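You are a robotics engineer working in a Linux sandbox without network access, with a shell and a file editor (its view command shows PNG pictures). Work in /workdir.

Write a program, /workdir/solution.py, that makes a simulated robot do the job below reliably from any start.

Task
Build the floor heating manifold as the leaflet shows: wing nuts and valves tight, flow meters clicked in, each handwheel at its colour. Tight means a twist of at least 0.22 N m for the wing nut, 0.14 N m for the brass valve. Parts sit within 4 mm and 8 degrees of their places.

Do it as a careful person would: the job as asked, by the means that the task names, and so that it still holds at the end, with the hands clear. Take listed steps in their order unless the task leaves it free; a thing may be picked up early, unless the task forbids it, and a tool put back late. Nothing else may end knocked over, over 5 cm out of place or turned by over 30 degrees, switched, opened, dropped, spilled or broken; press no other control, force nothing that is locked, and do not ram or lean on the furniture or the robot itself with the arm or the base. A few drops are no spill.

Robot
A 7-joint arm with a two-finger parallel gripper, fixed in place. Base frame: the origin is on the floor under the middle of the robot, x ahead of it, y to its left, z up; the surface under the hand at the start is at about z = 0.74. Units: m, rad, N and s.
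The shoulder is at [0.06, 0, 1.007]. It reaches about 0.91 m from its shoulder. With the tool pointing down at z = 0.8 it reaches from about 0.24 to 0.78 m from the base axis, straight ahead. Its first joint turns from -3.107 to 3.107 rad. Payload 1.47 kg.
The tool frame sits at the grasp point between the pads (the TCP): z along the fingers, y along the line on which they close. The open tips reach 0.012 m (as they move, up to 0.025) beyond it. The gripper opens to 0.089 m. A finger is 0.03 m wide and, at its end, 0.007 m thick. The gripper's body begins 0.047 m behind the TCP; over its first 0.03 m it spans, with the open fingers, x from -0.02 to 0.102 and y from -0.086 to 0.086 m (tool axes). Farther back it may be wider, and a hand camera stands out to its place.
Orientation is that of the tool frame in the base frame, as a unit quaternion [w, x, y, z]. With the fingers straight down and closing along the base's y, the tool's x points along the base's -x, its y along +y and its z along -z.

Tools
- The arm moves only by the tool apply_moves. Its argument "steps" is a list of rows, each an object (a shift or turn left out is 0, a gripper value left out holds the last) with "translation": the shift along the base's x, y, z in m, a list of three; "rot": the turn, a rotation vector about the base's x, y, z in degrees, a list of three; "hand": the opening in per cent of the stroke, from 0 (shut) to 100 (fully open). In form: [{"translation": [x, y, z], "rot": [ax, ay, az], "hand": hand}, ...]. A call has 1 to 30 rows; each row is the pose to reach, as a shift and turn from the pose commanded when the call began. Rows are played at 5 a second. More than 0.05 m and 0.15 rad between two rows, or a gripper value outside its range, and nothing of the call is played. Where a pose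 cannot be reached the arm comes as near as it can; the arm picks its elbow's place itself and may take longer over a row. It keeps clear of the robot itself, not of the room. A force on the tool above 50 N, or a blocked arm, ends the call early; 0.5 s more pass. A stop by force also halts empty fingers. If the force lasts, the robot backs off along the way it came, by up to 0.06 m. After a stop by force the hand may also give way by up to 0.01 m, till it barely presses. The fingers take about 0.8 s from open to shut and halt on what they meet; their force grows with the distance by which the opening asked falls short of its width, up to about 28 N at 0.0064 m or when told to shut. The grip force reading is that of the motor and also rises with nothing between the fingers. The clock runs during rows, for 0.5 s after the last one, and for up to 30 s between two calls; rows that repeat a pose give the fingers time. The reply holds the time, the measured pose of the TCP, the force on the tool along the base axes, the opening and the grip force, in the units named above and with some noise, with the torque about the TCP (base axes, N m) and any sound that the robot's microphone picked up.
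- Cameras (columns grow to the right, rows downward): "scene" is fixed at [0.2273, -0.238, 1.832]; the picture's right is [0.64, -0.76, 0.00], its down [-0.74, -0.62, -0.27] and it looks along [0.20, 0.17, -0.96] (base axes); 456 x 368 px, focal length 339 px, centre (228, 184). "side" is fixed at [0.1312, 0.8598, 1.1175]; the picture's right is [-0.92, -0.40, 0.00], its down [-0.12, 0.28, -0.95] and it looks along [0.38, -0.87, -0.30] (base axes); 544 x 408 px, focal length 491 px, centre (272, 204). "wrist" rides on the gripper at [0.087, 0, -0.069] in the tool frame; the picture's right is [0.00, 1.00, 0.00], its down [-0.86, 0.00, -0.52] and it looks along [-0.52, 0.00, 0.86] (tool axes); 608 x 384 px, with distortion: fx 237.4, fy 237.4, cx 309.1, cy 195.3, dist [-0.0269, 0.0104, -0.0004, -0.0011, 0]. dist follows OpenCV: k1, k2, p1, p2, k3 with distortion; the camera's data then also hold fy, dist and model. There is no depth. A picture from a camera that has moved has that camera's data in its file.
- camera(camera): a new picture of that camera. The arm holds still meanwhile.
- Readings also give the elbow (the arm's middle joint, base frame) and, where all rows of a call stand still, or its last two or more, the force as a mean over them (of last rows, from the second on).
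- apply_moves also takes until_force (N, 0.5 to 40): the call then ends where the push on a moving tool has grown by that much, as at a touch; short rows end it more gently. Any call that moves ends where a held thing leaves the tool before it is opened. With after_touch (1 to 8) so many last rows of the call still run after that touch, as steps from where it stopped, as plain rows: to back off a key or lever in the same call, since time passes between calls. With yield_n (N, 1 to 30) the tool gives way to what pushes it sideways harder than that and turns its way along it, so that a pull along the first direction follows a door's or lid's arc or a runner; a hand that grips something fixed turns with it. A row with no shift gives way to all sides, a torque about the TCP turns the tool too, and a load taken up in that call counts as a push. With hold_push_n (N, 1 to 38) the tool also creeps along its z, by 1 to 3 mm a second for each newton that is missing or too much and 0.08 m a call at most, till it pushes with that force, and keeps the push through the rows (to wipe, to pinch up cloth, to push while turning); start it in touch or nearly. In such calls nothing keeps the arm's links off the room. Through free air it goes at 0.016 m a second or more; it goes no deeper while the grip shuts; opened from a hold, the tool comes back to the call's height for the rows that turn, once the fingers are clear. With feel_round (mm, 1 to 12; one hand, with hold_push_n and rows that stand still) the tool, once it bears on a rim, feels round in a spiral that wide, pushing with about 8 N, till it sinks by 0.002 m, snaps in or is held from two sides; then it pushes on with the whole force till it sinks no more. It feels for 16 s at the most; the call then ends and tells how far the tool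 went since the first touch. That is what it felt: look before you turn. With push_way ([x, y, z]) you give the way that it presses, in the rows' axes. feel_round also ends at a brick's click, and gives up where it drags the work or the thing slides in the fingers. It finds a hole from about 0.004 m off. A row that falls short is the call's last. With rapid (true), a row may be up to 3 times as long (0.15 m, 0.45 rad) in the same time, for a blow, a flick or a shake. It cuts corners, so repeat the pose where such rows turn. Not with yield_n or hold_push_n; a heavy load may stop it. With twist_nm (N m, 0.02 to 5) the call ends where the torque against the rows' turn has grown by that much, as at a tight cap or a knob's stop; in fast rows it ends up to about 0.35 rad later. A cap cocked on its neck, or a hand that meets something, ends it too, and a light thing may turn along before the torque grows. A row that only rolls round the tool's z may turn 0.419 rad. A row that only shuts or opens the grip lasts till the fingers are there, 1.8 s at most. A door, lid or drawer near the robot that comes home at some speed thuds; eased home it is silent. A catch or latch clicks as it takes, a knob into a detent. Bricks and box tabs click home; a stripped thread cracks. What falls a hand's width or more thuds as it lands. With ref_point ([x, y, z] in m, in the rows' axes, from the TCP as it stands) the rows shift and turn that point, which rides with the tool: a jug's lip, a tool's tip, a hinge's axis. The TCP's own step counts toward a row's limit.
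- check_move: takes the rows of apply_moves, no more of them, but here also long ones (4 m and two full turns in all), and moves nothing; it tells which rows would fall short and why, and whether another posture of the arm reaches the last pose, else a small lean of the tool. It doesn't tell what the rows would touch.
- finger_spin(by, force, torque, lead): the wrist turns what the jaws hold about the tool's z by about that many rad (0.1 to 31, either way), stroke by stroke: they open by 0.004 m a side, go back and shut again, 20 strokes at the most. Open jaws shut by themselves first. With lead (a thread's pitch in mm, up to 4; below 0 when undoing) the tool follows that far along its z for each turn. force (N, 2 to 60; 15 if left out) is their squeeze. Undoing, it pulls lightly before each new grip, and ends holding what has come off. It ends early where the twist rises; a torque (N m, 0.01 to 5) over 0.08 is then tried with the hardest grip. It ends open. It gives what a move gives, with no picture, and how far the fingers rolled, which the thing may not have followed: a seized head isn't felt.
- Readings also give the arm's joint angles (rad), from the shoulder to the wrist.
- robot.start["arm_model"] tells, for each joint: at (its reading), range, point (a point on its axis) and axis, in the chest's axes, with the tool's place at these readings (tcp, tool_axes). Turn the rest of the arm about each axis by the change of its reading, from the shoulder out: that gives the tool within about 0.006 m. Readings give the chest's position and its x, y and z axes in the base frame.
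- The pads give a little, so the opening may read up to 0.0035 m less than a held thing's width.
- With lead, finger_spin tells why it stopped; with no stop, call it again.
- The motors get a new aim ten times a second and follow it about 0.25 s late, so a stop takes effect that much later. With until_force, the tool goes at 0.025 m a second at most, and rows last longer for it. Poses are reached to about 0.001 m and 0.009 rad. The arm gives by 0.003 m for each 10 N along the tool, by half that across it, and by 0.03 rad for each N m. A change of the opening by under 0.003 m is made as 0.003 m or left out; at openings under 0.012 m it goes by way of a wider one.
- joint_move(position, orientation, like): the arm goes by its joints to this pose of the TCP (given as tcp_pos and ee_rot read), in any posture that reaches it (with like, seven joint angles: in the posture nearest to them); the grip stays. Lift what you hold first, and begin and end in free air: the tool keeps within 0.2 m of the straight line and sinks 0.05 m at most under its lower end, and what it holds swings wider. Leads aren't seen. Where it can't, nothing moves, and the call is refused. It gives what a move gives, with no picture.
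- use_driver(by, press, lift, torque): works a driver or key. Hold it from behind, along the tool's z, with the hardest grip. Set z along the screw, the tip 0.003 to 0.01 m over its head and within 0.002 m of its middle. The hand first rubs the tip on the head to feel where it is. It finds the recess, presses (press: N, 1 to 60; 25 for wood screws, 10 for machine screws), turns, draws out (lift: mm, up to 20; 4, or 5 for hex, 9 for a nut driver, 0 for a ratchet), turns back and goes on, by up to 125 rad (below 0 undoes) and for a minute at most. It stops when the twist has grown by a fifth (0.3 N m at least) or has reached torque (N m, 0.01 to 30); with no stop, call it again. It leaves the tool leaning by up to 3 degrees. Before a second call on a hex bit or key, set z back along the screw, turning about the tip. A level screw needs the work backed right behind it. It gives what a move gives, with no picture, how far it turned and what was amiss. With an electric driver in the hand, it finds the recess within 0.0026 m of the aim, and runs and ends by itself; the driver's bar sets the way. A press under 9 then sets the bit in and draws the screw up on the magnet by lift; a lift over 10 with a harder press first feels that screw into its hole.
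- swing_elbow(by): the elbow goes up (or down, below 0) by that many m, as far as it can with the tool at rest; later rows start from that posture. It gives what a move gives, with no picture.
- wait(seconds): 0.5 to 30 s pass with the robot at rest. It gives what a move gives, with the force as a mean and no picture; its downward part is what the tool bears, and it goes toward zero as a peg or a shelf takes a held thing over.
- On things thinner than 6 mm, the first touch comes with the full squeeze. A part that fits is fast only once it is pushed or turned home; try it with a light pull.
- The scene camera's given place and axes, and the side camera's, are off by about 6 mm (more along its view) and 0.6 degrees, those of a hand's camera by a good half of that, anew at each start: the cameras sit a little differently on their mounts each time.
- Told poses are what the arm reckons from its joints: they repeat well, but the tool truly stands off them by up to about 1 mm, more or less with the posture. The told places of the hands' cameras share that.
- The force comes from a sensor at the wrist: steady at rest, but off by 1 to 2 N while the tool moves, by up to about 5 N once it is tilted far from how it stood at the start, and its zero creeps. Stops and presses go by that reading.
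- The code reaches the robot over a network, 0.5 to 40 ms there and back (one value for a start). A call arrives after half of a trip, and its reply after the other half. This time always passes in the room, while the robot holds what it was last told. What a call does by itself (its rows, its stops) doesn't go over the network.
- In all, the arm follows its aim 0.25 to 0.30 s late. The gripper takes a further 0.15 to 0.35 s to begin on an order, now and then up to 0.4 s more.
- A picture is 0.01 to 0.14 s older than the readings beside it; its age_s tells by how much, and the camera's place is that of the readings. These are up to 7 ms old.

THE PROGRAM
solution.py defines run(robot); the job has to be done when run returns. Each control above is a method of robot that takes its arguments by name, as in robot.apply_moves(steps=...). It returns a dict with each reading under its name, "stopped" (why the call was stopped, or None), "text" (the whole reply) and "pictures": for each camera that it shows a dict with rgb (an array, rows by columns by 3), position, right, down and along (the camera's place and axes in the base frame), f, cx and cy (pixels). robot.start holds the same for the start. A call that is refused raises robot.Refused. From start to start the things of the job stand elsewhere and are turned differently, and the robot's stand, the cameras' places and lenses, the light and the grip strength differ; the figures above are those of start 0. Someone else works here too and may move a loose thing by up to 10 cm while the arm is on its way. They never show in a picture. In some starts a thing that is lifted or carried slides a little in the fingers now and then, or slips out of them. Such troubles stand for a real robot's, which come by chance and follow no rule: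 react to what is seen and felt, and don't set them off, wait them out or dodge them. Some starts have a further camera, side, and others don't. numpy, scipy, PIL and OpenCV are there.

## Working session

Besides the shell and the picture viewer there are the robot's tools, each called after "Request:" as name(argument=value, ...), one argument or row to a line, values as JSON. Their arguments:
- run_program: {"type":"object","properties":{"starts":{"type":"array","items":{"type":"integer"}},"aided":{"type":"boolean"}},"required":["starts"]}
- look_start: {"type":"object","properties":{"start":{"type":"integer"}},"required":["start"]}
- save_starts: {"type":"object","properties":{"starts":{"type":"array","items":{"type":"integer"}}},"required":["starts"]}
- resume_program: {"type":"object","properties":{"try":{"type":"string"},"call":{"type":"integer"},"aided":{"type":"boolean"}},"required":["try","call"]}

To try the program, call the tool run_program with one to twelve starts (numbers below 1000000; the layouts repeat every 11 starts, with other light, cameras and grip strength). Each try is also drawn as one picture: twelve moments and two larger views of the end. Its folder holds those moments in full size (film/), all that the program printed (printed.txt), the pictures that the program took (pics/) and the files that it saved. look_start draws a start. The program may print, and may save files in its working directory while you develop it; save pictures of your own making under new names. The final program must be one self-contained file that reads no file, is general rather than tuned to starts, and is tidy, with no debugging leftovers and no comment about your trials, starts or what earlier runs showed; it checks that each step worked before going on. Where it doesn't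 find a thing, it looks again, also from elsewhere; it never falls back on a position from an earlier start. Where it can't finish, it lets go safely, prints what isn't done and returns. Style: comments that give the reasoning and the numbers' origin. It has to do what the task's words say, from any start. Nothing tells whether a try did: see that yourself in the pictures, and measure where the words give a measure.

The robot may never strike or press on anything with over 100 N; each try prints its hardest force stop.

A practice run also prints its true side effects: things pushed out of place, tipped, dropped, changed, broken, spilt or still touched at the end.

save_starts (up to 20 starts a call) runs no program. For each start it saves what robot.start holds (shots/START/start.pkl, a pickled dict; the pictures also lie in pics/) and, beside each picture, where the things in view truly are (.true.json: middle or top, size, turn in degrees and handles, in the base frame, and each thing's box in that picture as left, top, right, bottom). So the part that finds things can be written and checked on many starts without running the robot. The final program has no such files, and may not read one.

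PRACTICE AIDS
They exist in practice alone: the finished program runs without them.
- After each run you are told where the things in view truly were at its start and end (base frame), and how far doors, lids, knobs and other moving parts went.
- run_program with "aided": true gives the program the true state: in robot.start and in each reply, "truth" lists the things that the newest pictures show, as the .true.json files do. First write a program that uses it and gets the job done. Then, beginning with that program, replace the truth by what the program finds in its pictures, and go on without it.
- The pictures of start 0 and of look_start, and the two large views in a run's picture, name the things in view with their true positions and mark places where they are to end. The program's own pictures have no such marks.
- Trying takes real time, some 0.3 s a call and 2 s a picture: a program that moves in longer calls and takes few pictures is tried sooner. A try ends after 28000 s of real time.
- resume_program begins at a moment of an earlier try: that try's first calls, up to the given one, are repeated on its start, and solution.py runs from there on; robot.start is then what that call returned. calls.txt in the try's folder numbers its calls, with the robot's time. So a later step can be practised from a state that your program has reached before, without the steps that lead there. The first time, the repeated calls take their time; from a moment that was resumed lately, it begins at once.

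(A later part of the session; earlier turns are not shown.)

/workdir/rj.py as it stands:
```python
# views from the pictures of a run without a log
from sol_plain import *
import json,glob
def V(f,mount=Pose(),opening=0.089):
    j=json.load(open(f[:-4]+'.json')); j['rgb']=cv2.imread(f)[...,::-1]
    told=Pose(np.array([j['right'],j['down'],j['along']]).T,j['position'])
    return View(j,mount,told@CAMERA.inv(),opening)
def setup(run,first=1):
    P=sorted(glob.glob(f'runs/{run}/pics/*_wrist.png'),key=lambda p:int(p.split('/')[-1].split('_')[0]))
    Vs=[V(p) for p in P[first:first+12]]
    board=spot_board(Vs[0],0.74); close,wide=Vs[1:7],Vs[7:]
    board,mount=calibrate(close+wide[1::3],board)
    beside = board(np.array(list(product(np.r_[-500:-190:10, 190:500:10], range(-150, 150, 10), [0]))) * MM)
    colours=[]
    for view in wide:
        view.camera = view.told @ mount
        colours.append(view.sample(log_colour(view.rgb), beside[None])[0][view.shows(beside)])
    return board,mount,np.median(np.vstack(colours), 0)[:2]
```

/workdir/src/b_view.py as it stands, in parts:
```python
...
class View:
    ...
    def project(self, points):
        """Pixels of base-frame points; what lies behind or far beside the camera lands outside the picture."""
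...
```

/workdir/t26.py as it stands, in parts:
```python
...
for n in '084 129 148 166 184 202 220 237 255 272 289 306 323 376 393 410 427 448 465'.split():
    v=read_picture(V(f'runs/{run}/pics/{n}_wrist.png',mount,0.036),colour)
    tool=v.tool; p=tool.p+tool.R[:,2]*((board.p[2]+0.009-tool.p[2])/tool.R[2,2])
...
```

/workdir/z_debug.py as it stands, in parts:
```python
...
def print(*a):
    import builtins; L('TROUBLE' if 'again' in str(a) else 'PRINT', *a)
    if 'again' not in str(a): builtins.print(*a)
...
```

```bash
cd /workdir; cat runs/046_start219/calls.txt | cut -c1-220 | sed -n 150,290p
```

```text
150 250.6 s apply_moves
151 250.6 s camera
152 254.6 s apply_moves
153 255.9 s apply_moves
154 257.5 s apply_moves
155 259.1 s apply_moves
156 261.0 s apply_moves
157 264.9 s joint_move
158 266.9 s apply_moves
159 266.9 s camera
160 268.0 s apply_moves
161 270.1 s apply_moves
162 271.7 s apply_moves
163 271.7 s camera
164 273.4 s apply_moves
165 274.9 s apply_moves
166 277.1 s joint_move
167 278.4 s apply_moves
168 280.4 s apply_moves
169 282.1 s joint_move
170 282.1 s camera
171 284.5 s joint_move
172 284.5 s camera
173 288.3 s joint_move
174 288.3 s camera
175 293.3 s apply_moves
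176 294.9 s joint_move
177 296.1 s apply_moves
178 296.1 s camera
179 299.6 s apply_moves
180 300.5 s apply_moves
181 302.5 s joint_move
182 303.9 s apply_moves
183 304.8 s apply_moves
184 306.8 s apply_moves
185 308.8 s apply_moves
186 310.1 s apply_moves
187 312.1 s apply_moves
188 313.3 s apply_moves
189 315.8 s joint_move
190 315.8 s camera
191 318.2 s joint_move
192 318.2 s camera
193 322.1 s joint_move
194 322.1 s camera
195 328.7 s joint_move
196 328.7 s camera
197 331.5 s joint_move
198 331.5 s camera
199 333.2 s joint_move
200 333.2 s camera
201 334.9 s joint_move
202 335.0 s camera
203 336.2 s joint_move
204 336.2 s camera
205 345.4 s joint_move
206 345.4 s camera
207 348.2 s joint_move
208 348.2 s camera
209 352.8 s joint_move
210 352.8 s camera
211 358.6 s joint_move
212 358.7 s camera
213 361.4 s joint_move
214 361.4 s camera
215 366.0 s joint_move
216 366.0 s camera
217 373.5 s joint_move
218 373.5 s camera
219 375.5 s joint_move
220 375.5 s camera
221 377.9 s joint_move
222 378.0 s camera
223 380.3 s joint_move
224 380.3 s camera
225 381.6 s joint_move
226 381.6 s camera
227 395.3 s joint_move
228 395.3 s camera
229 398.0 s joint_move
230 398.0 s camera
231 399.2 s apply_moves
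232 403.6 s joint_move
233 404.7 s apply_moves
234 404.7 s camera
235 409.4 s apply_moves
236 412.0 s joint_move
237 413.2 s apply_moves
238 413.2 s camera
239 415.8 s joint_move
240 415.8 s camera
241 420.1 s joint_move
242 420.2 s camera
243 425.9 s joint_move
244 425.9 s camera
245 428.7 s joint_move
246 428.7 s camera
247 429.9 s apply_moves
248 435.5 s joint_move
249 436.7 s apply_moves
250 436.7 s camera
251 442.8 s joint_move
252 442.9 s camera
253 444.7 s joint_move
254 444.7 s camera
255 446.6 s joint_move
256 446.6 s camera
257 448.3 s joint_move
258 448.3 s camera
259 450.4 s joint_move
260 450.4 s camera
261 468.2 s joint_move
262 468.2 s camera
263 470.9 s joint_move
264 470.9 s camera
265 475.5 s joint_move
266 475.6 s camera
267 480.8 s apply_moves
268 482.4 s joint_move
269 483.8 s apply_moves
270 483.8 s camera
271 485.1 s apply_moves
272 487.1 s apply_moves
273 489.2 s apply_moves
274 489.2 s camera
275 490.8 s apply_moves
276 490.9 s camera
277 493.0 s apply_moves
278 494.0 s apply_moves
279 495.0 s apply_moves
280 496.1 s apply_moves
281 497.3 s apply_moves
282 498.5 s apply_moves
283 499.6 s apply_moves
284 500.8 s apply_moves
285 502.0 s apply_moves
286 503.1 s apply_moves
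287 504.3 s apply_moves
288 505.4 s apply_moves
289 506.6 s apply_moves
290 507.8 s apply_moves
```

View /workdir/runs/046_start219/film.png

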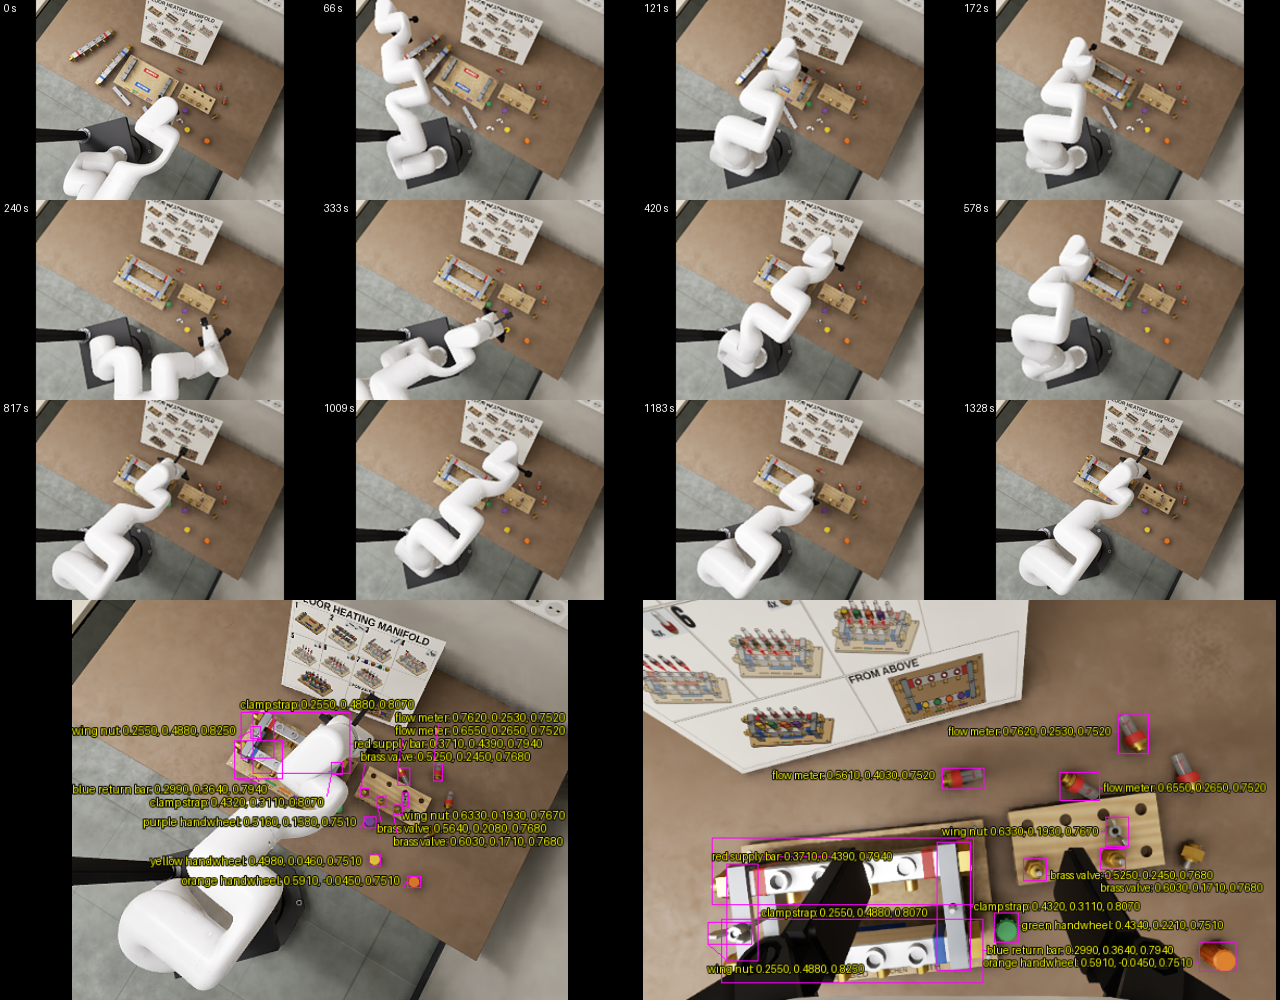

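```bash
cd /workdir; cat src/e_find.py; cat src/c_shapes.py | sed -n 1,190p
```

```text
# ---------------------------------------------------------------- finding things

def lying(angle, roll=0):
    return turn(X * angle * DEG) @ turn(Z * roll * DEG)


# The ways in which each kind can rest on a flat top, and after how many degrees its look from above repeats.
RESTS = {
    "meter": [(lying(99), 360), (np.eye(3), 0)],
    "valve": [(lying(90), 360), (np.eye(3), 60)],
    "nut": [(lying(90), 360), (np.eye(3), 180)],
    "wheel": [(np.eye(3), 0), (lying(90), 180)],
    "strap": [(np.eye(3), 180), (turn(Y * np.pi / 2), 360), (lying(180), 180)],
    "bar": [(lying(angle), 360) for angle in (0, 30, 90, 139, 180, -108, -66)],
    "rack": [(np.eye(3), 180)],
}
RACK_HOLES = np.array([(x, y, 9) for x in (-81, -27, 27, 81) for y in (-30, 30)]) * MM


def family(kind):
    return kind.split()[-1]


def sunk(thing, others):
    """How deep the thing reaches into one of the others; below 0 where it stands clear of them."""
    near = [o for o in others if norm(o.middle - thing.middle) < o.shape.radius + thing.shape.radius]
    points = np.vstack([thing.shape.skin] + [hull.points.mean(0) for hull in thing.shape.hulls])
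    return -min([1] + [o.shape.distance((o.pose.inv() @ thing.pose)(points)).min() for o in near])


def inset(points, sides):
    """How far points lie within a convex outline on the table."""
    return -(points[..., :2] @ sides[:, :2].T + sides[:, 2]).max(-1)


class Search:
    """Looks for things in a set of views: all over the table or, given a level, at that height over the board."""

    def __init__(self, views, board, things, level=0.0):
        self.views, self.board, self.things, self.level = views, board, things, level
        self.low, self.high = np.array([(-0.35, -0.25), (0.35, 0.25)] if level else [(-0.65, -0.36), (0.7, 0.42)])

    def grid(self, height, cell):
        x, y = np.meshgrid(*(np.arange(a, b, cell) for a, b in zip(self.low, self.high)))
        return self.board(np.stack([x, y, np.full_like(x, height)], -1))

    def plan(self, material, height, cell):
        """How much the level at this height looks like the material, from above; unseen places count as 0."""
        points = self.grid(height, cell)
        total, weight = np.zeros(points.shape[:2]), 0.3
        for view in self.views:
            looks = view.sample(view.looks[material], points)
            seen = view.sample(np.ones_like(view.looks[0]), points) > 0.99
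            seen[seen] = view.shows(points[seen])
            # Nothing counts that a known thing hides, nor what has the leaflet right behind it.
            telling = seen & (looks > 0.2)
            if telling.any():
                beyond = view.on_level(view.project(points[telling]), self.board.p[2] - 10 * MM)
                seen[telling] = (view.shows(points[telling], self.things)
                                 & view.shows(beyond, [t for t in self.things if t.kind == "leaflet"]))
            total, weight = total + looks * seen, weight + seen
        return (total / weight).astype(np.float32)

    def outline(self, window, share):
        """The sides of the hull of the things and of the places that have this share of bare table round them."""
        bare = self.grid(0, 5 * MM)[cv2.blur(self.plan(TABLE, 0, 5 * MM), (window // 5,) * 2) > share]
        known = [t.middle for t in self.things if t.kind != "leaflet"]
        return ConvexHull(np.vstack([bare[::3], self.board(SHAPES["board"].corners), *known])[:, :2]).equations

    @cached_property
    def table_edge(self):
        return self.outline(25, 0.6)

    def is_off_table(self, points):
        """Beyond the table's edge, the floor and the robot's stand can pass for a part, though never for a good one."""
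        return inset(points, self.table_edge) < 3 * MM

    def guesses(self, kind, rest, period, count):
        """Poses at which the upper faces of the resting shape correlate best with the plans."""
        shape = SHAPES[kind]
        points, normals, materials = shape.faces
        lift = Z * (self.level - (shape.corners @ rest[2]).min()) - rest @ shape.middle * [1, 1, 0]
        top = (normals @ rest[2] > 0.3) & ~shape.hides(rest[2] * 5, points)
        points, areas, materials = points[top] @ rest.T + lift, normals[top] @ rest[2], materials[top]
        cell = max(2.5 * MM, shape.spacing)
        half = int(shape.radius / cell) + 9
        plans = {m: self.plan(m, points[materials == m, 2].mean(), cell) for m in set(materials)}
        angles = np.arange(0, period or 1, max(4, min(20, 0.4 / shape.radius))) * DEG
        response = []
        for angle in angles:
            at = np.round(points @ turn(Z * angle)[:2].T / cell).astype(int) + half
            total = 0
            for m, plan in plans.items():
                kernel = np.zeros((2 * half + 1,) * 2, np.float32)
                np.add.at(kernel, tuple(at[materials == m].T[::-1]), areas[materials == m])
                kernel = cv2.GaussianBlur(kernel, (0, 0), 0.8) - cv2.GaussianBlur(kernel, (0, 0), 4)
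                total = total + cv2.filter2D(plan, -1, kernel / areas[materials == m].sum() ** 0.5)
            response.append(total)
        response, poses = np.array(response), []
        if not shape.is_long:
            response[:, self.is_off_table(self.grid(0, cell))] *= 0.4
        cells = np.dstack(np.meshgrid(*map(np.arange, response.shape[:0:-1])))
        spot = np.maximum(7.5, 0.8 * np.abs(points[:, :2]).max(0) / cell)
        for _ in range(count):
            k, row, column = np.unravel_index(response.argmax(), response.shape)
            place = Pose(turn(Z * angles[k]), np.r_[self.low + cell * np.array([column, row]), 0])
            poses.append(self.board @ place @ Pose(rest, lift))
            # The same spot stays open for a clearly different turn: ends are easily mixed up from above.
            alike = np.abs(wrap(angles - angles[k], (period or 360) * DEG)) < 70 * DEG
            offsets = (cells - (column, row)) @ turn(Z * angles[k])[:2, :2]
            response[alike[:, None, None] & (np.abs(offsets) < spot).all(2)] = -np.inf
        return poses

    def find(self, kind, count=1, least=0.42):
        """The good matches of this kind that stand clear of the known things; count is how many are expected."""
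        trials = []
        for rest, period in RESTS[family(kind)]:
            for pose in self.guesses(kind, rest, period, 3 + 3 * count if period == 360 else 2 + 2 * count):
                thing = Thing(kind, pose)
                thing.pose = pose if self.level else pose.shifted(Z * self.support(thing.middle))
                trials.append((thing, on_table(4 * MM, min(0.25, 8 * MM / thing.shape.radius))))
        for rack in [t for t in self.things if t.kind == "rack" and kind in ("meter", "valve")]:
            trials += [(Thing(kind, rack.pose @ Pose(turn(Z * np.pi / 2), hole)), on_table(0.7 * MM, 0.3))
                       for hole in RACK_HOLES]
        for thing, freedom in trials:
            solid = [t for t in self.things if t.kind != "rack" or not self.in_rack(thing)]
            thing.score = fit(thing, self.best_views(thing), solid, freedom)[0]
        likely, found = sorted((t for t, _ in trials if t.score > 0.5 * least), key=lambda t: -t.score), []
        # A long thing that lies askew on something matches much alike in all its rests, till each has settled.
        for thing in likely[:12] if likely and likely[0].is_long and likely[0].score < 1.22 * least else ():
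            thing.score = self.settle(thing)
        for thing in sorted((t for t in likely if t.score > 0.6 * least), key=lambda t: -t.merit):
            if all(norm(thing.middle - t.middle) > 15 * MM for t in self.things + found if t.kind == kind):
                thing.score = self.settle(thing) - 0.15 * (not thing.is_long and self.is_off_table(thing.middle))
                # Parts stand in the rack, and the leaflet's place is known only roughly.
                solid = [t for t in self.things + found if t.kind not in ("rack", "leaflet")]
                if thing.score > least and sunk(thing, solid) < 5 * MM:
                    found.append(thing)
        return found

    def tumbled(self, kind, spot):
        """The best match of a small part near this spot, in any attitude in which it bears on something there."""
        shape, freedom = SHAPES[kind], np.diag([0.15] * 3 + [2 * MM] * 3)
        middle = np.r_[spot[:2], self.board.p[2] + self.support(spot) + 12 * MM]
        trials = [Thing(kind, Pose(R, middle - R @ shape.middle)) for R in Rotation.create_group("I").as_matrix()]

        def clearance(thing):
            return min(thing.pose(shape.corners)[:, 2].min() - self.board.p[2], -sunk(thing, self.things))

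        for size, kept in (2.5, 20), (2, 10), (1.2, 5), (0.6, 1):
            for thing in trials:
                for _ in range(4):
                    thing.pose = thing.pose.shifted(-Z * clearance(thing))
                thing.score = fit(thing, self.views, self.things, size * freedom)[0]
                thing.score -= 0.04 * max(0, abs(clearance(thing)) / MM - 2)
            trials = sorted(trials, key=lambda t: -t.score)[:kept]
        return trials

    def leaflet(self):
        """The leaflet, by its lower edge: paper just behind the edge, table before it and beyond its ends."""
        cell = 5 * MM
        plan, trials = self.plan(PAPER, 0, cell), []
        kernel = np.zeros((121, 121), np.float32)
        kernel[54:66, 10:111], kernel[60:66, 18:103] = -1, 1
        for angle in range(-40, 41, 2):
            turned = cv2.warpAffine(kernel, cv2.getRotationMatrix2D((60, 60), -angle, 1), (121, 121))
            response = cv2.filter2D(plan, -1, turned / (kernel > 0).sum(), borderType=cv2.BORDER_CONSTANT)
            response[:int(-self.low[1] / cell)] = -1  # it stands behind the board
            trials.append((response.max(), angle, cv2.minMaxLoc(response)[3]))
        score, angle, at = max(trials)
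        place = Pose(turn(Z * angle * DEG), np.r_[self.low + cell * np.array(at), 0])
        return [Thing("leaflet", self.board @ place, False)] if score > 0.25 else []

    def table_top(self):
        """Places 25 mm apart, and how far each lies within what surely is table: bare for 50 mm all round."""
        places = self.grid(0, 25 * MM).reshape(-1, 3)
        margins = inset(places, self.outline(105, 0.68))
        return places[margins > 0], margins[margins > 0]

    def best_views(self, thing, count=3):
        views = [v for v in self.views if v.shows(thing.middle[None])[0]]
        return sorted(views, key=lambda v: norm(v.camera.p - thing.middle))[:count]

    def support(self, point):
        """The height of the wooden top under this point, 0 on the bare table."""
        for thing in self.things:
            foot = thing.pose.inv()(point) * [1, 1, 0]
            if thing.kind in ("board", "rack") and thing.shape.distance(foot[None])[0] <= 0:
                return thing.shape.hulls[0].max_bound[2]
        return 0.0

    def in_rack(self, thing):
        return any(t.kind == "rack" and norm(t.pose(RACK_HOLES) - thing.pose.p, axis=1).min() < 4 * MM
                   for t in self.things)

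    def settle(self, thing):
        """Refines the pose; a part may also lean on something, if that fits clearly better."""
        views, others = self.best_views(thing), [t for t in self.things if t is not thing]
        angle = min(0.1, 2.5 * MM / thing.shape.radius)
        score = fit(thing, views, others, on_table(1.5 * MM, angle))[0]
        if len(views) < 2 or thing.kind == "rack" or self.in_rack(thing):
            return score
        leaning, freedom = Thing(thing.kind, thing.pose), np.diag([angle] * 3 + [1.5 * MM] * 3)
        freedom[:3, :3] += (0.1 - angle) * np.outer(thing.length, thing.length)  # a long thing may well have rolled
        for size in 2, 1.5, 0.7:
            fit(leaning, views, others, size * freedom, 6, 90)
        under_table = self.board.p[2] - leaning.pose(thing.shape.corners)[:, 2].min()
        leaning.pose = leaning.pose.shifted(Z * max(0, under_table))
        better = fit(leaning, views, others, on_table(1.5 * MM, angle))[0]
        if better < score + 0.09:
            return score
        thing.pose = leaning.pose
        return better - 0.05


# ---------------------------------------------------------------- shapes (mm)

TABLE, WOOD, STEEL, GLASS, PAPER, BRASS, RED, BLUE, YELLOW, GREEN, ORANGE, PURPLE = range(12)
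WHEEL_COLOURS = {"yellow": YELLOW, "green": GREEN, "orange": ORANGE, "purple": PURPLE}


def box(x, y, z):
    return np.array([(a, b, c) for a in x for b in y for c in z], float)


def rod(diameter, ends, axis=2, at=(0, 0), sides=20):
    """The corners of a round or six-sided piece along one of the axes."""
    angles = np.arange(sides) * 2 * np.pi / sides
    ring = np.c_[np.cos(angles), np.sin(angles)] * diameter / 2 + at
    return np.array([np.insert(point, axis, end) for point in ring for end in ends])


class Shape:
    """Convex pieces, each of one material, with points on their faces and edges for pictures and clearances."""

    def __init__(self, pieces, spacing):
        self.spacing = spacing * MM
        hulls = [ConvexHull(corners * MM) for corners, _ in pieces]
        planes = [np.unique(hull.equations.round(6) + 0.0, axis=0) for hull in hulls]
        self.planes, self.first = np.vstack(planes), np.cumsum([0] + [len(p) for p in planes[:-1]])
        self.corners = np.vstack([hull.points for hull in hulls])
        self.middle = (self.corners.min(0) + self.corners.max(0)) / 2
        self.radius = norm(self.corners - self.middle, axis=1).max()
        self.is_long = self.radius > 50 * MM
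        self.hulls, self.materials = hulls, [material for _, material in pieces]

    @cached_property
    def faces(self):
        """Evenly spread points of the outer surface: points, normals, materials."""
        rows = []
        for hull, material in zip(self.hulls, self.materials):
            a, b, c = hull.points[hull.simplices].transpose(1, 0, 2)
            area = np.cumsum(norm(np.cross(b - a, c - a), axis=1)) / 2 / self.spacing ** 2
            n = np.arange(int(area[-1])) + 0.5
            i, along = np.searchsorted(area, n), np.sqrt(n * 0.7548777 % 1)[:, None]
            across = (n * 0.5698403 % 1)[:, None]  # steps of the plastic number leave no clumps or gaps
            points = a[i] + along * (b[i] - a[i] + across * (c[i] - b[i]))
            rows.append(np.c_[points, hull.equations[i, :3], np.full(len(n), material)])
        rows = np.vstack(rows)
        rows = rows[self.distance(rows[:, :3] + 0.3 * MM * rows[:, 3:6]) > 0]
        return rows[:, :3], rows[:, 3:6], rows[:, 6].astype(int)

    @cached_property
    def edges(self):
        """Points on the pieces' edges: points, tangents, both faces' normals, lengths, materials."""
        rows = []
        for hull, material in zip(self.hulls, self.materials):
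            for i, k in np.ndindex(hull.neighbors.shape):
                one, other = hull.equations[[i, hull.neighbors[i, k]], :3]
                if i < hull.neighbors[i, k] and one @ other < 0.9999:
                    a, b = hull.points[np.delete(hull.simplices[i], k)]
                    length = norm(b - a)
                    n = int(np.ceil(length / self.spacing))
                    rows += [np.r_[a + (b - a) * (j + 0.5) / n, unit(b - a), one, other, length / n, material]
                             for j in range(n)]
        rows = np.array(rows)
        return rows[:, :3], rows[:, 3:6], rows[:, 6:9], rows[:, 9:12], rows[:, 12], rows[:, 13].astype(int)

    @cached_property
    def skin(self):
        return np.vstack([self.faces[0], self.edges[0]])

    def distance(self, points):
        """How far each point lies outside, below 0 inside; near corners it errs on the safe side."""
        return np.maximum.reduceat(points @ self.planes[:, :3].T + self.planes[:, 3], self.first, 1).min(1)

    def hides(self, eye, points):
        """Whether the shape lies between the eye and each point."""
        rays = points - eye
        slope = (rays @ self.planes[:, :3].T).astype(np.float32)
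        t = -(self.planes @ np.r_[eye, 1]).astype(np.float32) / np.where(slope == 0, 1e-12, slope)
        enter = np.maximum.reduceat(np.where(slope < 0, t, 0), self.first, 1)
        leave = np.minimum.reduceat(np.where(slope < 0, 9, t), self.first, 1)
        return (enter < np.minimum(leave - 1e-4, 1 - 0.4 * MM / norm(rays, axis=1)[:, None])).any(1)


def bar_shape(band):
    """Origin in the tube's middle; the inlet is at -x and the outlets point to -y, as when it is built in."""
    cuts = (-138, -108, -95, 95, 108, 138)
    pieces = [(box(cuts[i:i + 2], (-17, 17), (-17, 17)), band if i % 2 else STEEL) for i in range(5)]
    pieces += [(rod(45, ends, 0, sides=6), BRASS) for ends in ((-152, -138), (138, 152))]
    pieces += [(rod(24, (-168, -152), 0), BRASS)]
    pieces += [(rod(24, (17, 25.5), 2, (x, 0)), STEEL) for x in STATIONS]
    pieces += [(rod(14, (-33, -17), 1, (x, 0), 12), BRASS) for x in STATIONS]
    return Shape(pieces, 4)


def board_shape():
    pieces = [(box((-175, 175), (-115, 95), (0, BOARD_TOP)), WOOD)]
    for x in STUDS:
        pieces += [(box((x - 11, x + 11), (-79, 79), (BOARD_TOP, 34)), STEEL)]
        pieces += [(rod(8, (34, STUD_TOP), 2, (x, 0)), STEEL)]
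        pieces += [(box((x - 11, x + 11), (y - 3, y + 3), (34, 44)), STEEL) for y in (-75, -29, 29, 75)]
    return Shape(pieces, 6)


def nut_shape():
    wing = ((7, 3), (12, 3), (21, 12), (20.5, 19), (18, 21), (11, 19.5), (7, 11))
    wings = [np.array([(side * x, y, z) for x, z in wing for y in (-1.5, 1.5)]) for side in (-1, 1)]
    return Shape([(corners, STEEL) for corners in [rod(16, (0, 11))] + wings], 1.6)


def leaflet_shape():
    """A card that stands like a tent; origin in the middle of its front edge."""
    return Shape([(np.array([(x, y, z) for x in (-212, 212) for y, z in ((-3, 0), (150, 286), (303, 0))]), PAPER)], 12)


# The round parts have their origin in the middle of their foot, and z up along their axis.
SHAPES = {
    "meter": Shape([(rod(15, (0, 7)), BRASS), (rod(22, (7, 14)), BRASS), (rod(25, (14, 27)), RED),
                    (rod(15.5, (27, 57)), GLASS)], 2),
    "valve": Shape([(rod(15, (0, 7)), BRASS), (rod(27, (7, 22), sides=6), BRASS), (rod(17, (22, 26)), BRASS),
                    (rod(7.5, (26, 38), sides=12), STEEL)], 1.6),
    "nut": nut_shape(),
    "strap": Shape([(box((-11, 11), (-74, 74), (0, 5)), STEEL)]
                   + [(box((-11, 11), ends, (-9, 0)), STEEL) for ends in ((-74, -71), (71, 74))], 3),
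    "red bar": bar_shape(RED),
    "blue bar": bar_shape(BLUE),
    "rack": Shape([(box((-105, 105), (-52, 52), (0, 16)), WOOD)], 5),
    "board": board_shape(),
    "leaflet": leaflet_shape(),
    **{f"{name} wheel": Shape([(rod(30, (0, 22)), colour)], 2) for name, colour in WHEEL_COLOURS.items()},
}


def fingertip(opening):
    """How far the tips reach beyond the TCP: the fingers swing on 55 mm links, so 12 mm when open and 25 mm shut."""
    return -0.030 + np.sqrt(0.055 ** 2 - (opening / 2 - 0.009) ** 2)


@lru_cache(maxsize=None)
def hand_shape(opening_mm, whole=True):
    """The hand in the tool's frame, a little larger than it is; if not whole, what its own camera sees of it."""
    tip, half = fingertip(opening_mm * MM) / MM, opening_mm / 2
    # Pad, its mount, inner and outer link: half their width, and their outline, out from the pad and back from the tip.
    knuckle = [(53 - half / 5, behind + half / 3) for behind in (57, 66)]
    finger = ((15, [(0, 0), (7, 0), (0, 44), (8, 44)]), (9.5, [(5, 14), (14, 14), (5, 40), (14, 40)]),
              (16, [(0, 36), (14, 34), (19, 43), (22, 70), (0, 70)]),
              (9, [(14, 37), (34, 52), *knuckle, (0, 104), (0, 60)]))
    pieces = [np.array([(x, side * (half + out), tip - behind) for out, behind in outline for x in (-width, width)])
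              for width, outline in finger for side in (-1, 1)]
    pieces += [np.vstack([box((-21, 29), (-51, 51), [-46]), box((-39, 39), (-51, 51), [-150])])]
    if whole:
        camera = ((35, -148), (35, -133), (73, -80), (103, -59), (115, -86))
        pieces += [box((-56, -20), (-19, 19), (-122, -81)), box((-50, 50), (-50, 50), (-230, -150)),
                   np.array([(x, y, z) for x, z in camera for y in (-17, 17)])]
    return Shape([(corners, TABLE) for corners in pieces], 10)


class Thing:
    """Something on the table: its kind, its pose, and whether it is still to be built in."""

    def __init__(self, kind, pose, loose=True):
        self.kind, self.shape, self.pose, self.loose = kind, SHAPES[kind], pose, loose
        self.score = 0.0  # how well it matched the pictures when it was found

    @property
    def middle(self):
        return self.pose(self.shape.middle)

    @property
    def length(self):
        """The direction in which it is longest."""
        return self.pose.R[:, np.argmax(np.ptp(self.shape.corners, axis=0))]

    @property
    def is_long(self):
        return self.shape.is_long

    @property
    def upright(self):
        return self.pose.R[2, 2] > np.cos(20 * DEG)

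    @property
    def overturned(self):
        """Its pose if it lay the other way up."""
        pose = self.pose.turned(self.pose.R[:, 1] * np.pi)
        return pose.shifted(Z * (self.middle - pose(self.shape.middle))[2])

    @property
    def merit(self):
        """From afar, a bar or a strap matches nearly as well the wrong way up, which is the less likely."""
        return self.score + 0.1 * (self.is_long and self.upright)
```

```bash
cd /workdir; cat > /tmp/m1.py <<'E'
import sys; sys.path.insert(0,'/workdir')
from rj import *
run='046_start219'
P=sorted(glob.glob(f'runs/{run}/pics/*_wrist.png'),key=lambda p:int(p.split('/')[-1].split('_')[0]))
cams=[l.split() for l in open(f'runs/{run}/calls.txt') if 'camera' in l]
print(len(P),len(cams))
pt=np.array([0.633,0.193,0.767])
out=[]
for p,c in zip(P[1:],cams):
    v=V(p)
    d=norm(v.camera.p-pt)
    if int(c[0])>160 and d<0.27:
        u=v.project(pt[None])[0] if hasattr(v,'project') else None
        print(p.split('/')[-1],c[0],c[1],round(d,3),u)
E
OMP_NUM_THREADS=1 python /tmp/m1.py; grep -n "def " src/b_view.py src/d_match.py
```

```text
207 206
200_wrist.png 172 284.5 0.268 [323.20893185 226.59824765]
202_wrist.png 174 288.3 0.246 [315.38873629 176.25529651]
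206_wrist.png 178 296.1 0.194 [-25.44723845  25.48941376]
222_wrist.png 192 318.2 0.257 [424.5563859   81.22251292]
237_wrist.png 206 345.4 0.205 [ 212.2093832  -130.02553434]
239_wrist.png 208 348.2 0.239 [561.87493     95.80049657]
242_wrist.png 210 352.8 0.265 [ 78.60761014 219.11448597]
244_wrist.png 212 358.7 0.208 [157.55450554 -82.90259749]
246_wrist.png 214 361.4 0.227 [545.20289717  42.77307234]
277_wrist.png 242 420.2 0.22 [ 495.04241385 -102.01816006]
279_wrist.png 244 425.9 0.26 [ 618.76049721 -171.67734837]
299_wrist.png 262 468.2 0.209 [ 277.66303672 -168.86624699]
301_wrist.png 264 470.9 0.254 [573.97687401 138.55553579]
303_wrist.png 266 475.6 0.262 [ 52.87175363 178.60734768]
481_wrist.png 435 740.3 0.255 [171.98635792 273.8203202 ]
502_wrist.png 455 785.1 0.247 [372.94416174  41.77010907]
522_wrist.png 474 823.9 0.261 [378.92135168 -28.92043003]
530_wrist.png 482 851.0 0.252 [370.51199873   1.86928446]
550_wrist.png 501 886.4 0.261 [380.15701686 -27.13108866]
559_wrist.png 509 912.7 0.253 [370.40543172   5.21166668]
594_wrist.png 543 993.3 0.246 [371.82480506  42.48342325]
603_wrist.png 551 1018.4 0.242 [364.47762237  68.27343331]
617_wrist.png 565 1046.0 0.253 [170.10576505 273.98827761]
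672_wrist.png 618 1173.6 0.259 [ 621.50182928 -176.84872167]
706_wrist.png 651 1240.7 0.269 [265.48888656 322.52325859]
708_wrist.png 653 1243.2 0.253 [177.4275603  274.31548999]
711_wrist.png 655 1245.9 0.269 [359.12588346 321.66679106]
729_wrist.png 673 1286.6 0.246 [371.39609866  40.87370184]
738_wrist.png 681 1313.5 0.242 [364.15489869  69.33908671]
src/b_view.py:8:    def __init__(self, picture, mount, tool=None, opening=0.0):
src/b_view.py:18:    def project(self, points):
src/b_view.py:30:    def on_level(self, pixels, z):
src/b_view.py:37:    def shows(self, points, things=()):
src/b_view.py:53:    def sample(self, image, points, outside=0.0):
src/b_view.py:58:def log_colour(rgb):
src/b_view.py:75:def spot_board(view, table):
src/b_view.py:100:def find_edges(view, points, tangents, reach):
src/b_view.py:120:def calibrate(views, board):
src/b_view.py:135:    def unpack(v):
src/b_view.py:141:    def misses(v, edges):
src/d_match.py:12:def ramp(x):
src/d_match.py:16:def read_picture(view, table_colour):
src/d_match.py:45:    def __init__(self, view, thing, others=(), most=260):
src/d_match.py:49:        def towards_eye(points):
src/d_match.py:52:        def thin(chosen, limit):
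src/d_match.py:93:    def scores(self, turns, shifts):
src/d_match.py:109:def fit(thing, views, others, freedom, rounds=5, tries=60):
src/d_match.py:121:    def scores(steps):
src/d_match.py:139:def scan(thing, views, others, way, reach):
src/d_match.py:149:def is_bottom_up(thing, view):
src/d_match.py:162:def is_end_for_end(bar, view):
src/d_match.py:174:def on_table(shift, angle):
```

```bash
cd /workdir; cat > /tmp/m2.py <<'E'
import sys; sys.path.insert(0,'/workdir')
from rj import *
run='046_start219'
pt=np.array([0.633,0.193,0.767])
tiles=[]
for n in (200,202,222,242,303,481,603,708):
    p=f'runs/{run}/pics/{n}_wrist.png'
    v=V(p); u=v.project(pt[None])[0].astype(int)
    im=cv2.copyMakeBorder(cv2.imread(p),80,80,80,80,0)
    t=im[u[1]+80-60:u[1]+80+60,u[0]+80-60:u[0]+80+60]
    t=cv2.resize(t,(360,360),interpolation=cv2.INTER_CUBIC); cv2.putText(t,str(n),(5,20),0,0.7,(0,255,255),2)
    tiles.append(t)
cv2.imwrite('v/a.png',np.vstack([np.hstack(tiles[:4]),np.hstack(tiles[4:])]))
E
OMP_NUM_THREADS=1 python /tmp/m2.py; cat src/d_match.py
```

```text
# ---------------------------------------------------------------- matching shapes to pictures

# Seen from the table's colour, each material lies along a ray in the plane of the two log colour ratios:
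# its direction and spread in degrees, and the distance from which on a pixel counts as that material.
HUES = {STEEL: (128, 50, 0.12), PAPER: (128, 50, 0.12), GLASS: (95, 80, 0.09), BRASS: (-79, 22, 0.27),
        RED: (-4, 34, 0.38), BLUE: (130, 28, 0.5), YELLOW: (-88, 15, 0.5), GREEN: (-160, 35, 0.35),
        ORANGE: (-57, 22, 0.45), PURPLE: (72, 28, 0.4)}


def ramp(x):
    return np.clip(x + 0.5, 0, 1)


def read_picture(view, table_colour):
    """Gives the view its maps: how much each pixel looks like each material, and its edges by direction."""
    smooth = cv2.GaussianBlur(view.rgb, (0, 0), 0.7)
    colour = log_colour(smooth)
    a, b = np.moveaxis(colour[..., :2] - table_colour, -1, 0)
    light = colour[..., 2] - np.median(colour[:len(colour) * 3 // 5, :, 2])
    hue, distance = np.arctan2(b, a) / DEG, np.hypot(a, b)
    looks = np.zeros((12,) + a.shape, np.float32)
    for material, (direction, spread, least) in HUES.items():
        looks[material] = ramp(2 - 2 * np.abs(wrap(hue - direction, 360)) / spread) * ramp(1.2 * (distance / least - 1))
    looks[[STEEL, PAPER, GLASS]] *= ramp(colour[..., 2] * 2 - 7.6)  # the black fingers have no colour either
    looks[[STEEL, PAPER]] *= ramp(5 - 10 * distance)
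    looks[BRASS] = np.maximum(looks[BRASS], 0.6 * ramp(4 * (light - 0.7)))  # a gleam on brass is white
    looks[YELLOW] *= 0.5 + 0.5 * ramp(3 * (distance + 0.8 * light - 0.7))  # brass that strong in colour is dark
    looks[WOOD] = ramp(-14 * (a + 0.6 * b + 0.04)) * ramp(4 - 8 * distance)
    looks[TABLE] = ramp(3 - 30 * distance)
    view.looks = looks

    # The edge maps are 1 on an edge's crest however strong it is, and hold twice its normal's angle.
    gx, gy = (cv2.Sobel(np.log(smooth + 25), cv2.CV_32F, *order, scale=1 / 8) for order in ((1, 0), (0, 1)))
    xx, yy, xy = (gx * gx).sum(2), (gy * gy).sum(2), (gx * gy).sum(2)
    crest = cv2.dilate(xx + yy, np.ones((3, 3), np.uint8)) + 0.004
    view.ridges = np.dstack([(xx - yy) / crest, 2 * xy / crest])
    return view


class Sighting:
    """What a view should show of a thing at about its pose: its faces, its edges and a rim of background."""

    def __init__(self, view, thing, others=(), most=260):
        self.view, shape, pose = view, thing.shape, thing.pose
        eye = pose.inv()(view.camera.p)

        def towards_eye(points):
            return (eye - points) / norm(eye - points, axis=1)[:, None]

        def thin(chosen, limit):
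            chosen = np.flatnonzero(chosen)
            kept = np.linspace(0, len(chosen) - 1, min(limit, len(chosen))).astype(int)
            return chosen[kept], max(1, len(chosen) / limit)

        points, normals, materials = shape.faces
        rays = towards_eye(points)
        facing = (normals * rays).sum(1)
        # Steel that mirrors the table has the table's colour.
        mirrors = (materials == STEEL) & ((2 * facing[:, None] * normals - rays) @ pose.R[2] < 0.1)
        k, share = thin((facing > 0.1) & ~mirrors, most)
        faces, face_materials, areas = points[k], materials[k], facing[k] * share * shape.spacing ** 2

        points, tangents, one, other, lengths, materials = shape.edges
        rays = towards_eye(points)
        front_one, front_other = (one * rays).sum(1) > 0, (other * rays).sum(1) > 0
        outline = front_one != front_other
        k, share = thin(outline | (front_one & front_other & ((one * other).sum(1) < 0.6)), most)
        outward = np.cross(tangents[k], rays[k])
        lengths = lengths[k] * share * norm(outward, axis=1) * np.where(outline[k], 1, 0.6)
        outward *= (np.sign((outward * (one + other)[k]).sum(1)) / (norm(outward, axis=1) + 1e-9))[:, None]
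        edges, tangents, outline = points[k], tangents[k], outline[k]
        rim = edges[outline] + outward[outline] * max(2.5 * MM, shape.spacing)

        points = np.vstack([faces, edges, rim])
        role = np.repeat([0, 1, 2], [len(faces), len(edges), len(rim)])
        seen = ~shape.hides(eye, np.where(role[:, None] == 2, 2 * points - eye, points))
        weight = np.r_[areas, lengths, lengths[outline]] * seen
        # A small piece of another material, like a band or a stem, tells more than its area.
        weight[role == 0] /= (np.bincount(face_materials, weight[role == 0], 12) + 2e-5)[face_materials] ** 0.65
        weight[role == 0] *= np.where(np.isin(face_materials, (RED, BLUE)), 2.5, 1)
        whole = np.array([weight[role == r].sum() for r in range(3)]) + 1e-12
        seen &= view.shows(pose(points), others)
        self.share = weight[seen & (role == 1)].sum() / whole[1]
        self.points, self.role, self.weight = pose(points[seen]), role[seen], (weight / whole[role])[seen]
        self.material = np.r_[face_materials, materials[k], materials[k][outline]][seen]
        on_edge = self.points[self.role == 1]
        along = view.project(on_edge + tangents[seen[role == 1]] @ pose.R.T * MM) - view.project(on_edge)
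        angle = 2 * np.arctan2(along[:, 0], -along[:, 1])
        self.normals = np.c_[np.cos(angle), np.sin(angle)]

    def scores(self, turns, shifts):
        """How well the picture agrees after each of these moves of the thing: about 1 at best, 0 for bare table."""
        if not len(self.points):
            return np.zeros(len(shifts))
        pixels = self.view.project(self.points @ turns.transpose(0, 2, 1) + shifts[:, None]).astype(np.float32)
        rows, columns = self.view.rgb.shape[:2]
        stacked = np.stack([pixels[..., 0], np.clip(pixels[..., 1], 0, rows - 1) + rows * self.material], -1)
        looks = cv2.remap(self.view.looks.reshape(-1, columns), stacked.astype(np.float32), None, cv2.INTER_LINEAR)
        score = looks @ (self.weight * np.array([0.6, 0, -0.4])[self.role])
        if len(self.normals):
            on_edges = np.ascontiguousarray(pixels[:, self.role == 1])
            ridges = cv2.remap(self.view.ridges, on_edges, None, cv2.INTER_LINEAR)
            score += 0.8 * (ridges * self.normals).sum(2) @ self.weight[self.role == 1]
        return score


def fit(thing, views, others, freedom, rounds=5, tries=60):
    """Moves the thing to where the views show it best, and returns its score and how many views' worth was seen.

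    Each row of freedom is a turn about the thing's middle and a shift, by about as much as it may be off.
    The search draws moves at random and narrows in on the best of them."""
    sightings = [s for s in (Sighting(view, thing, others) for view in views) if s.share > 0.15]
    if not sightings:
        return 0.0, 0.0
    middle, random = thing.middle, np.random.default_rng(0)
    weights = np.array([1 / norm(s.view.camera.p - middle) for s in sightings])
    weights /= weights @ [max(s.share, 0.6) for s in sightings]

    def scores(steps):
        moves = steps @ freedom
        turns = Rotation.from_rotvec(moves[:, :3]).as_matrix()
        shifts = middle - turns @ middle + moves[:, 3:]
        return weights @ [s.scores(turns, shifts) for s in sightings] - 0.004 * (steps ** 2).sum(1)

    mean, spread = np.zeros(len(freedom)), np.ones(len(freedom))
    for _ in range(rounds):
        steps = np.vstack([mean, mean + spread * random.standard_normal((tries, len(mean)))])
        best = steps[np.argsort(-scores(steps))[:max(4, tries // 10)]]
        rank = 1 / np.arange(1, len(best) + 1)
        mean = np.average(best, 0, rank)
        spread = 0.7 * np.sqrt(np.average((best - mean) ** 2, 0, rank)) + 0.3 * spread
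    move = mean @ freedom
    thing.pose = thing.pose.turned(move[:3], middle).shifted(move[3:])
    return scores(mean[None])[0], sum(s.share for s in sightings)


def scan(thing, views, others, way, reach):
    """Tries the thing every 10 mm along a way, and moves it to the best place that no other takes. Returns the gain."""
    steps = sorted(range(-int(reach / 0.01), int(reach / 0.01) + 1), key=abs)
    rivals = [Thing(thing.kind, thing.pose.shifted(way * 0.01 * step)) for step in steps]
    rivals[1:] = [rival for rival in rivals[1:] if all(norm(rival.middle - t.middle) > 18 * MM for t in others)]
    scores = [fit(rival, views, others, np.r_[0, 0, 0, way * 3 * MM][None], 2, 30)[0] for rival in rivals]
    thing.pose = rivals[np.argmax(scores)].pose
    return max(scores) - scores[0]


def is_bottom_up(thing, view):
    """A wheel or a bar has the same outline either way up, so its upper face has to tell."""
    if family(thing.kind) == "wheel":  # its bore is a tenth as bright as its face
        face = thing.middle + np.array([[(x, y, 11) for x in range(-9, 10)] for y in range(-9, 10)]) * MM
        light = cv2.blur(view.sample(view.rgb, face).max(2), (3, 3))
        return light[5:14, 5:14].min() < 0.4 * np.median(light)
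    # Along a bar's ports the brightness ripples by 7 to 25 per cent, along its plain underside by 1.
    face = thing.pose(np.array([[(x, y, 0) for x in range(-95, 96)] for y in range(-8, 9, 2)]) * MM) + Z * 21 * MM
    light = np.log(view.sample(view.rgb, face).mean(2) + 10)
    ripple = np.abs(light - cv2.blur(light, (13, 1))).ravel()[view.shows(face.reshape(-1, 3))]
    return ripple.mean() < 0.035 if len(ripple) > 400 else not thing.upright


def is_end_for_end(bar, view):
    """A level bar's ends look much alike, so the side on which its outlets stand out has to tell.

    The outlets look like brass by 0.4 to 0.9; the other side, even with the wood behind it, by less than 0.2."""
    points, brass = bar.shape.faces[0], []
    outlets = points[points[:, 1] < -23 * MM]
    for pose in bar.pose, bar.pose.turned(bar.pose.R[:, 2] * np.pi):
        seen = view.shows(pose(outlets), [Thing(bar.kind, pose)])
        brass.append(view.sample(view.looks[BRASS], pose(outlets)[None])[0] @ seen / (seen.sum() + 3))
    return brass[1] > brass[0] + 0.2


def on_table(shift, angle):
    """The freedom of a thing that rests on the table."""
    return np.array([np.r_[0, 0, 0, X * shift], np.r_[0, 0, 0, Y * shift], np.r_[Z * angle, 0, 0, 0]])
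```

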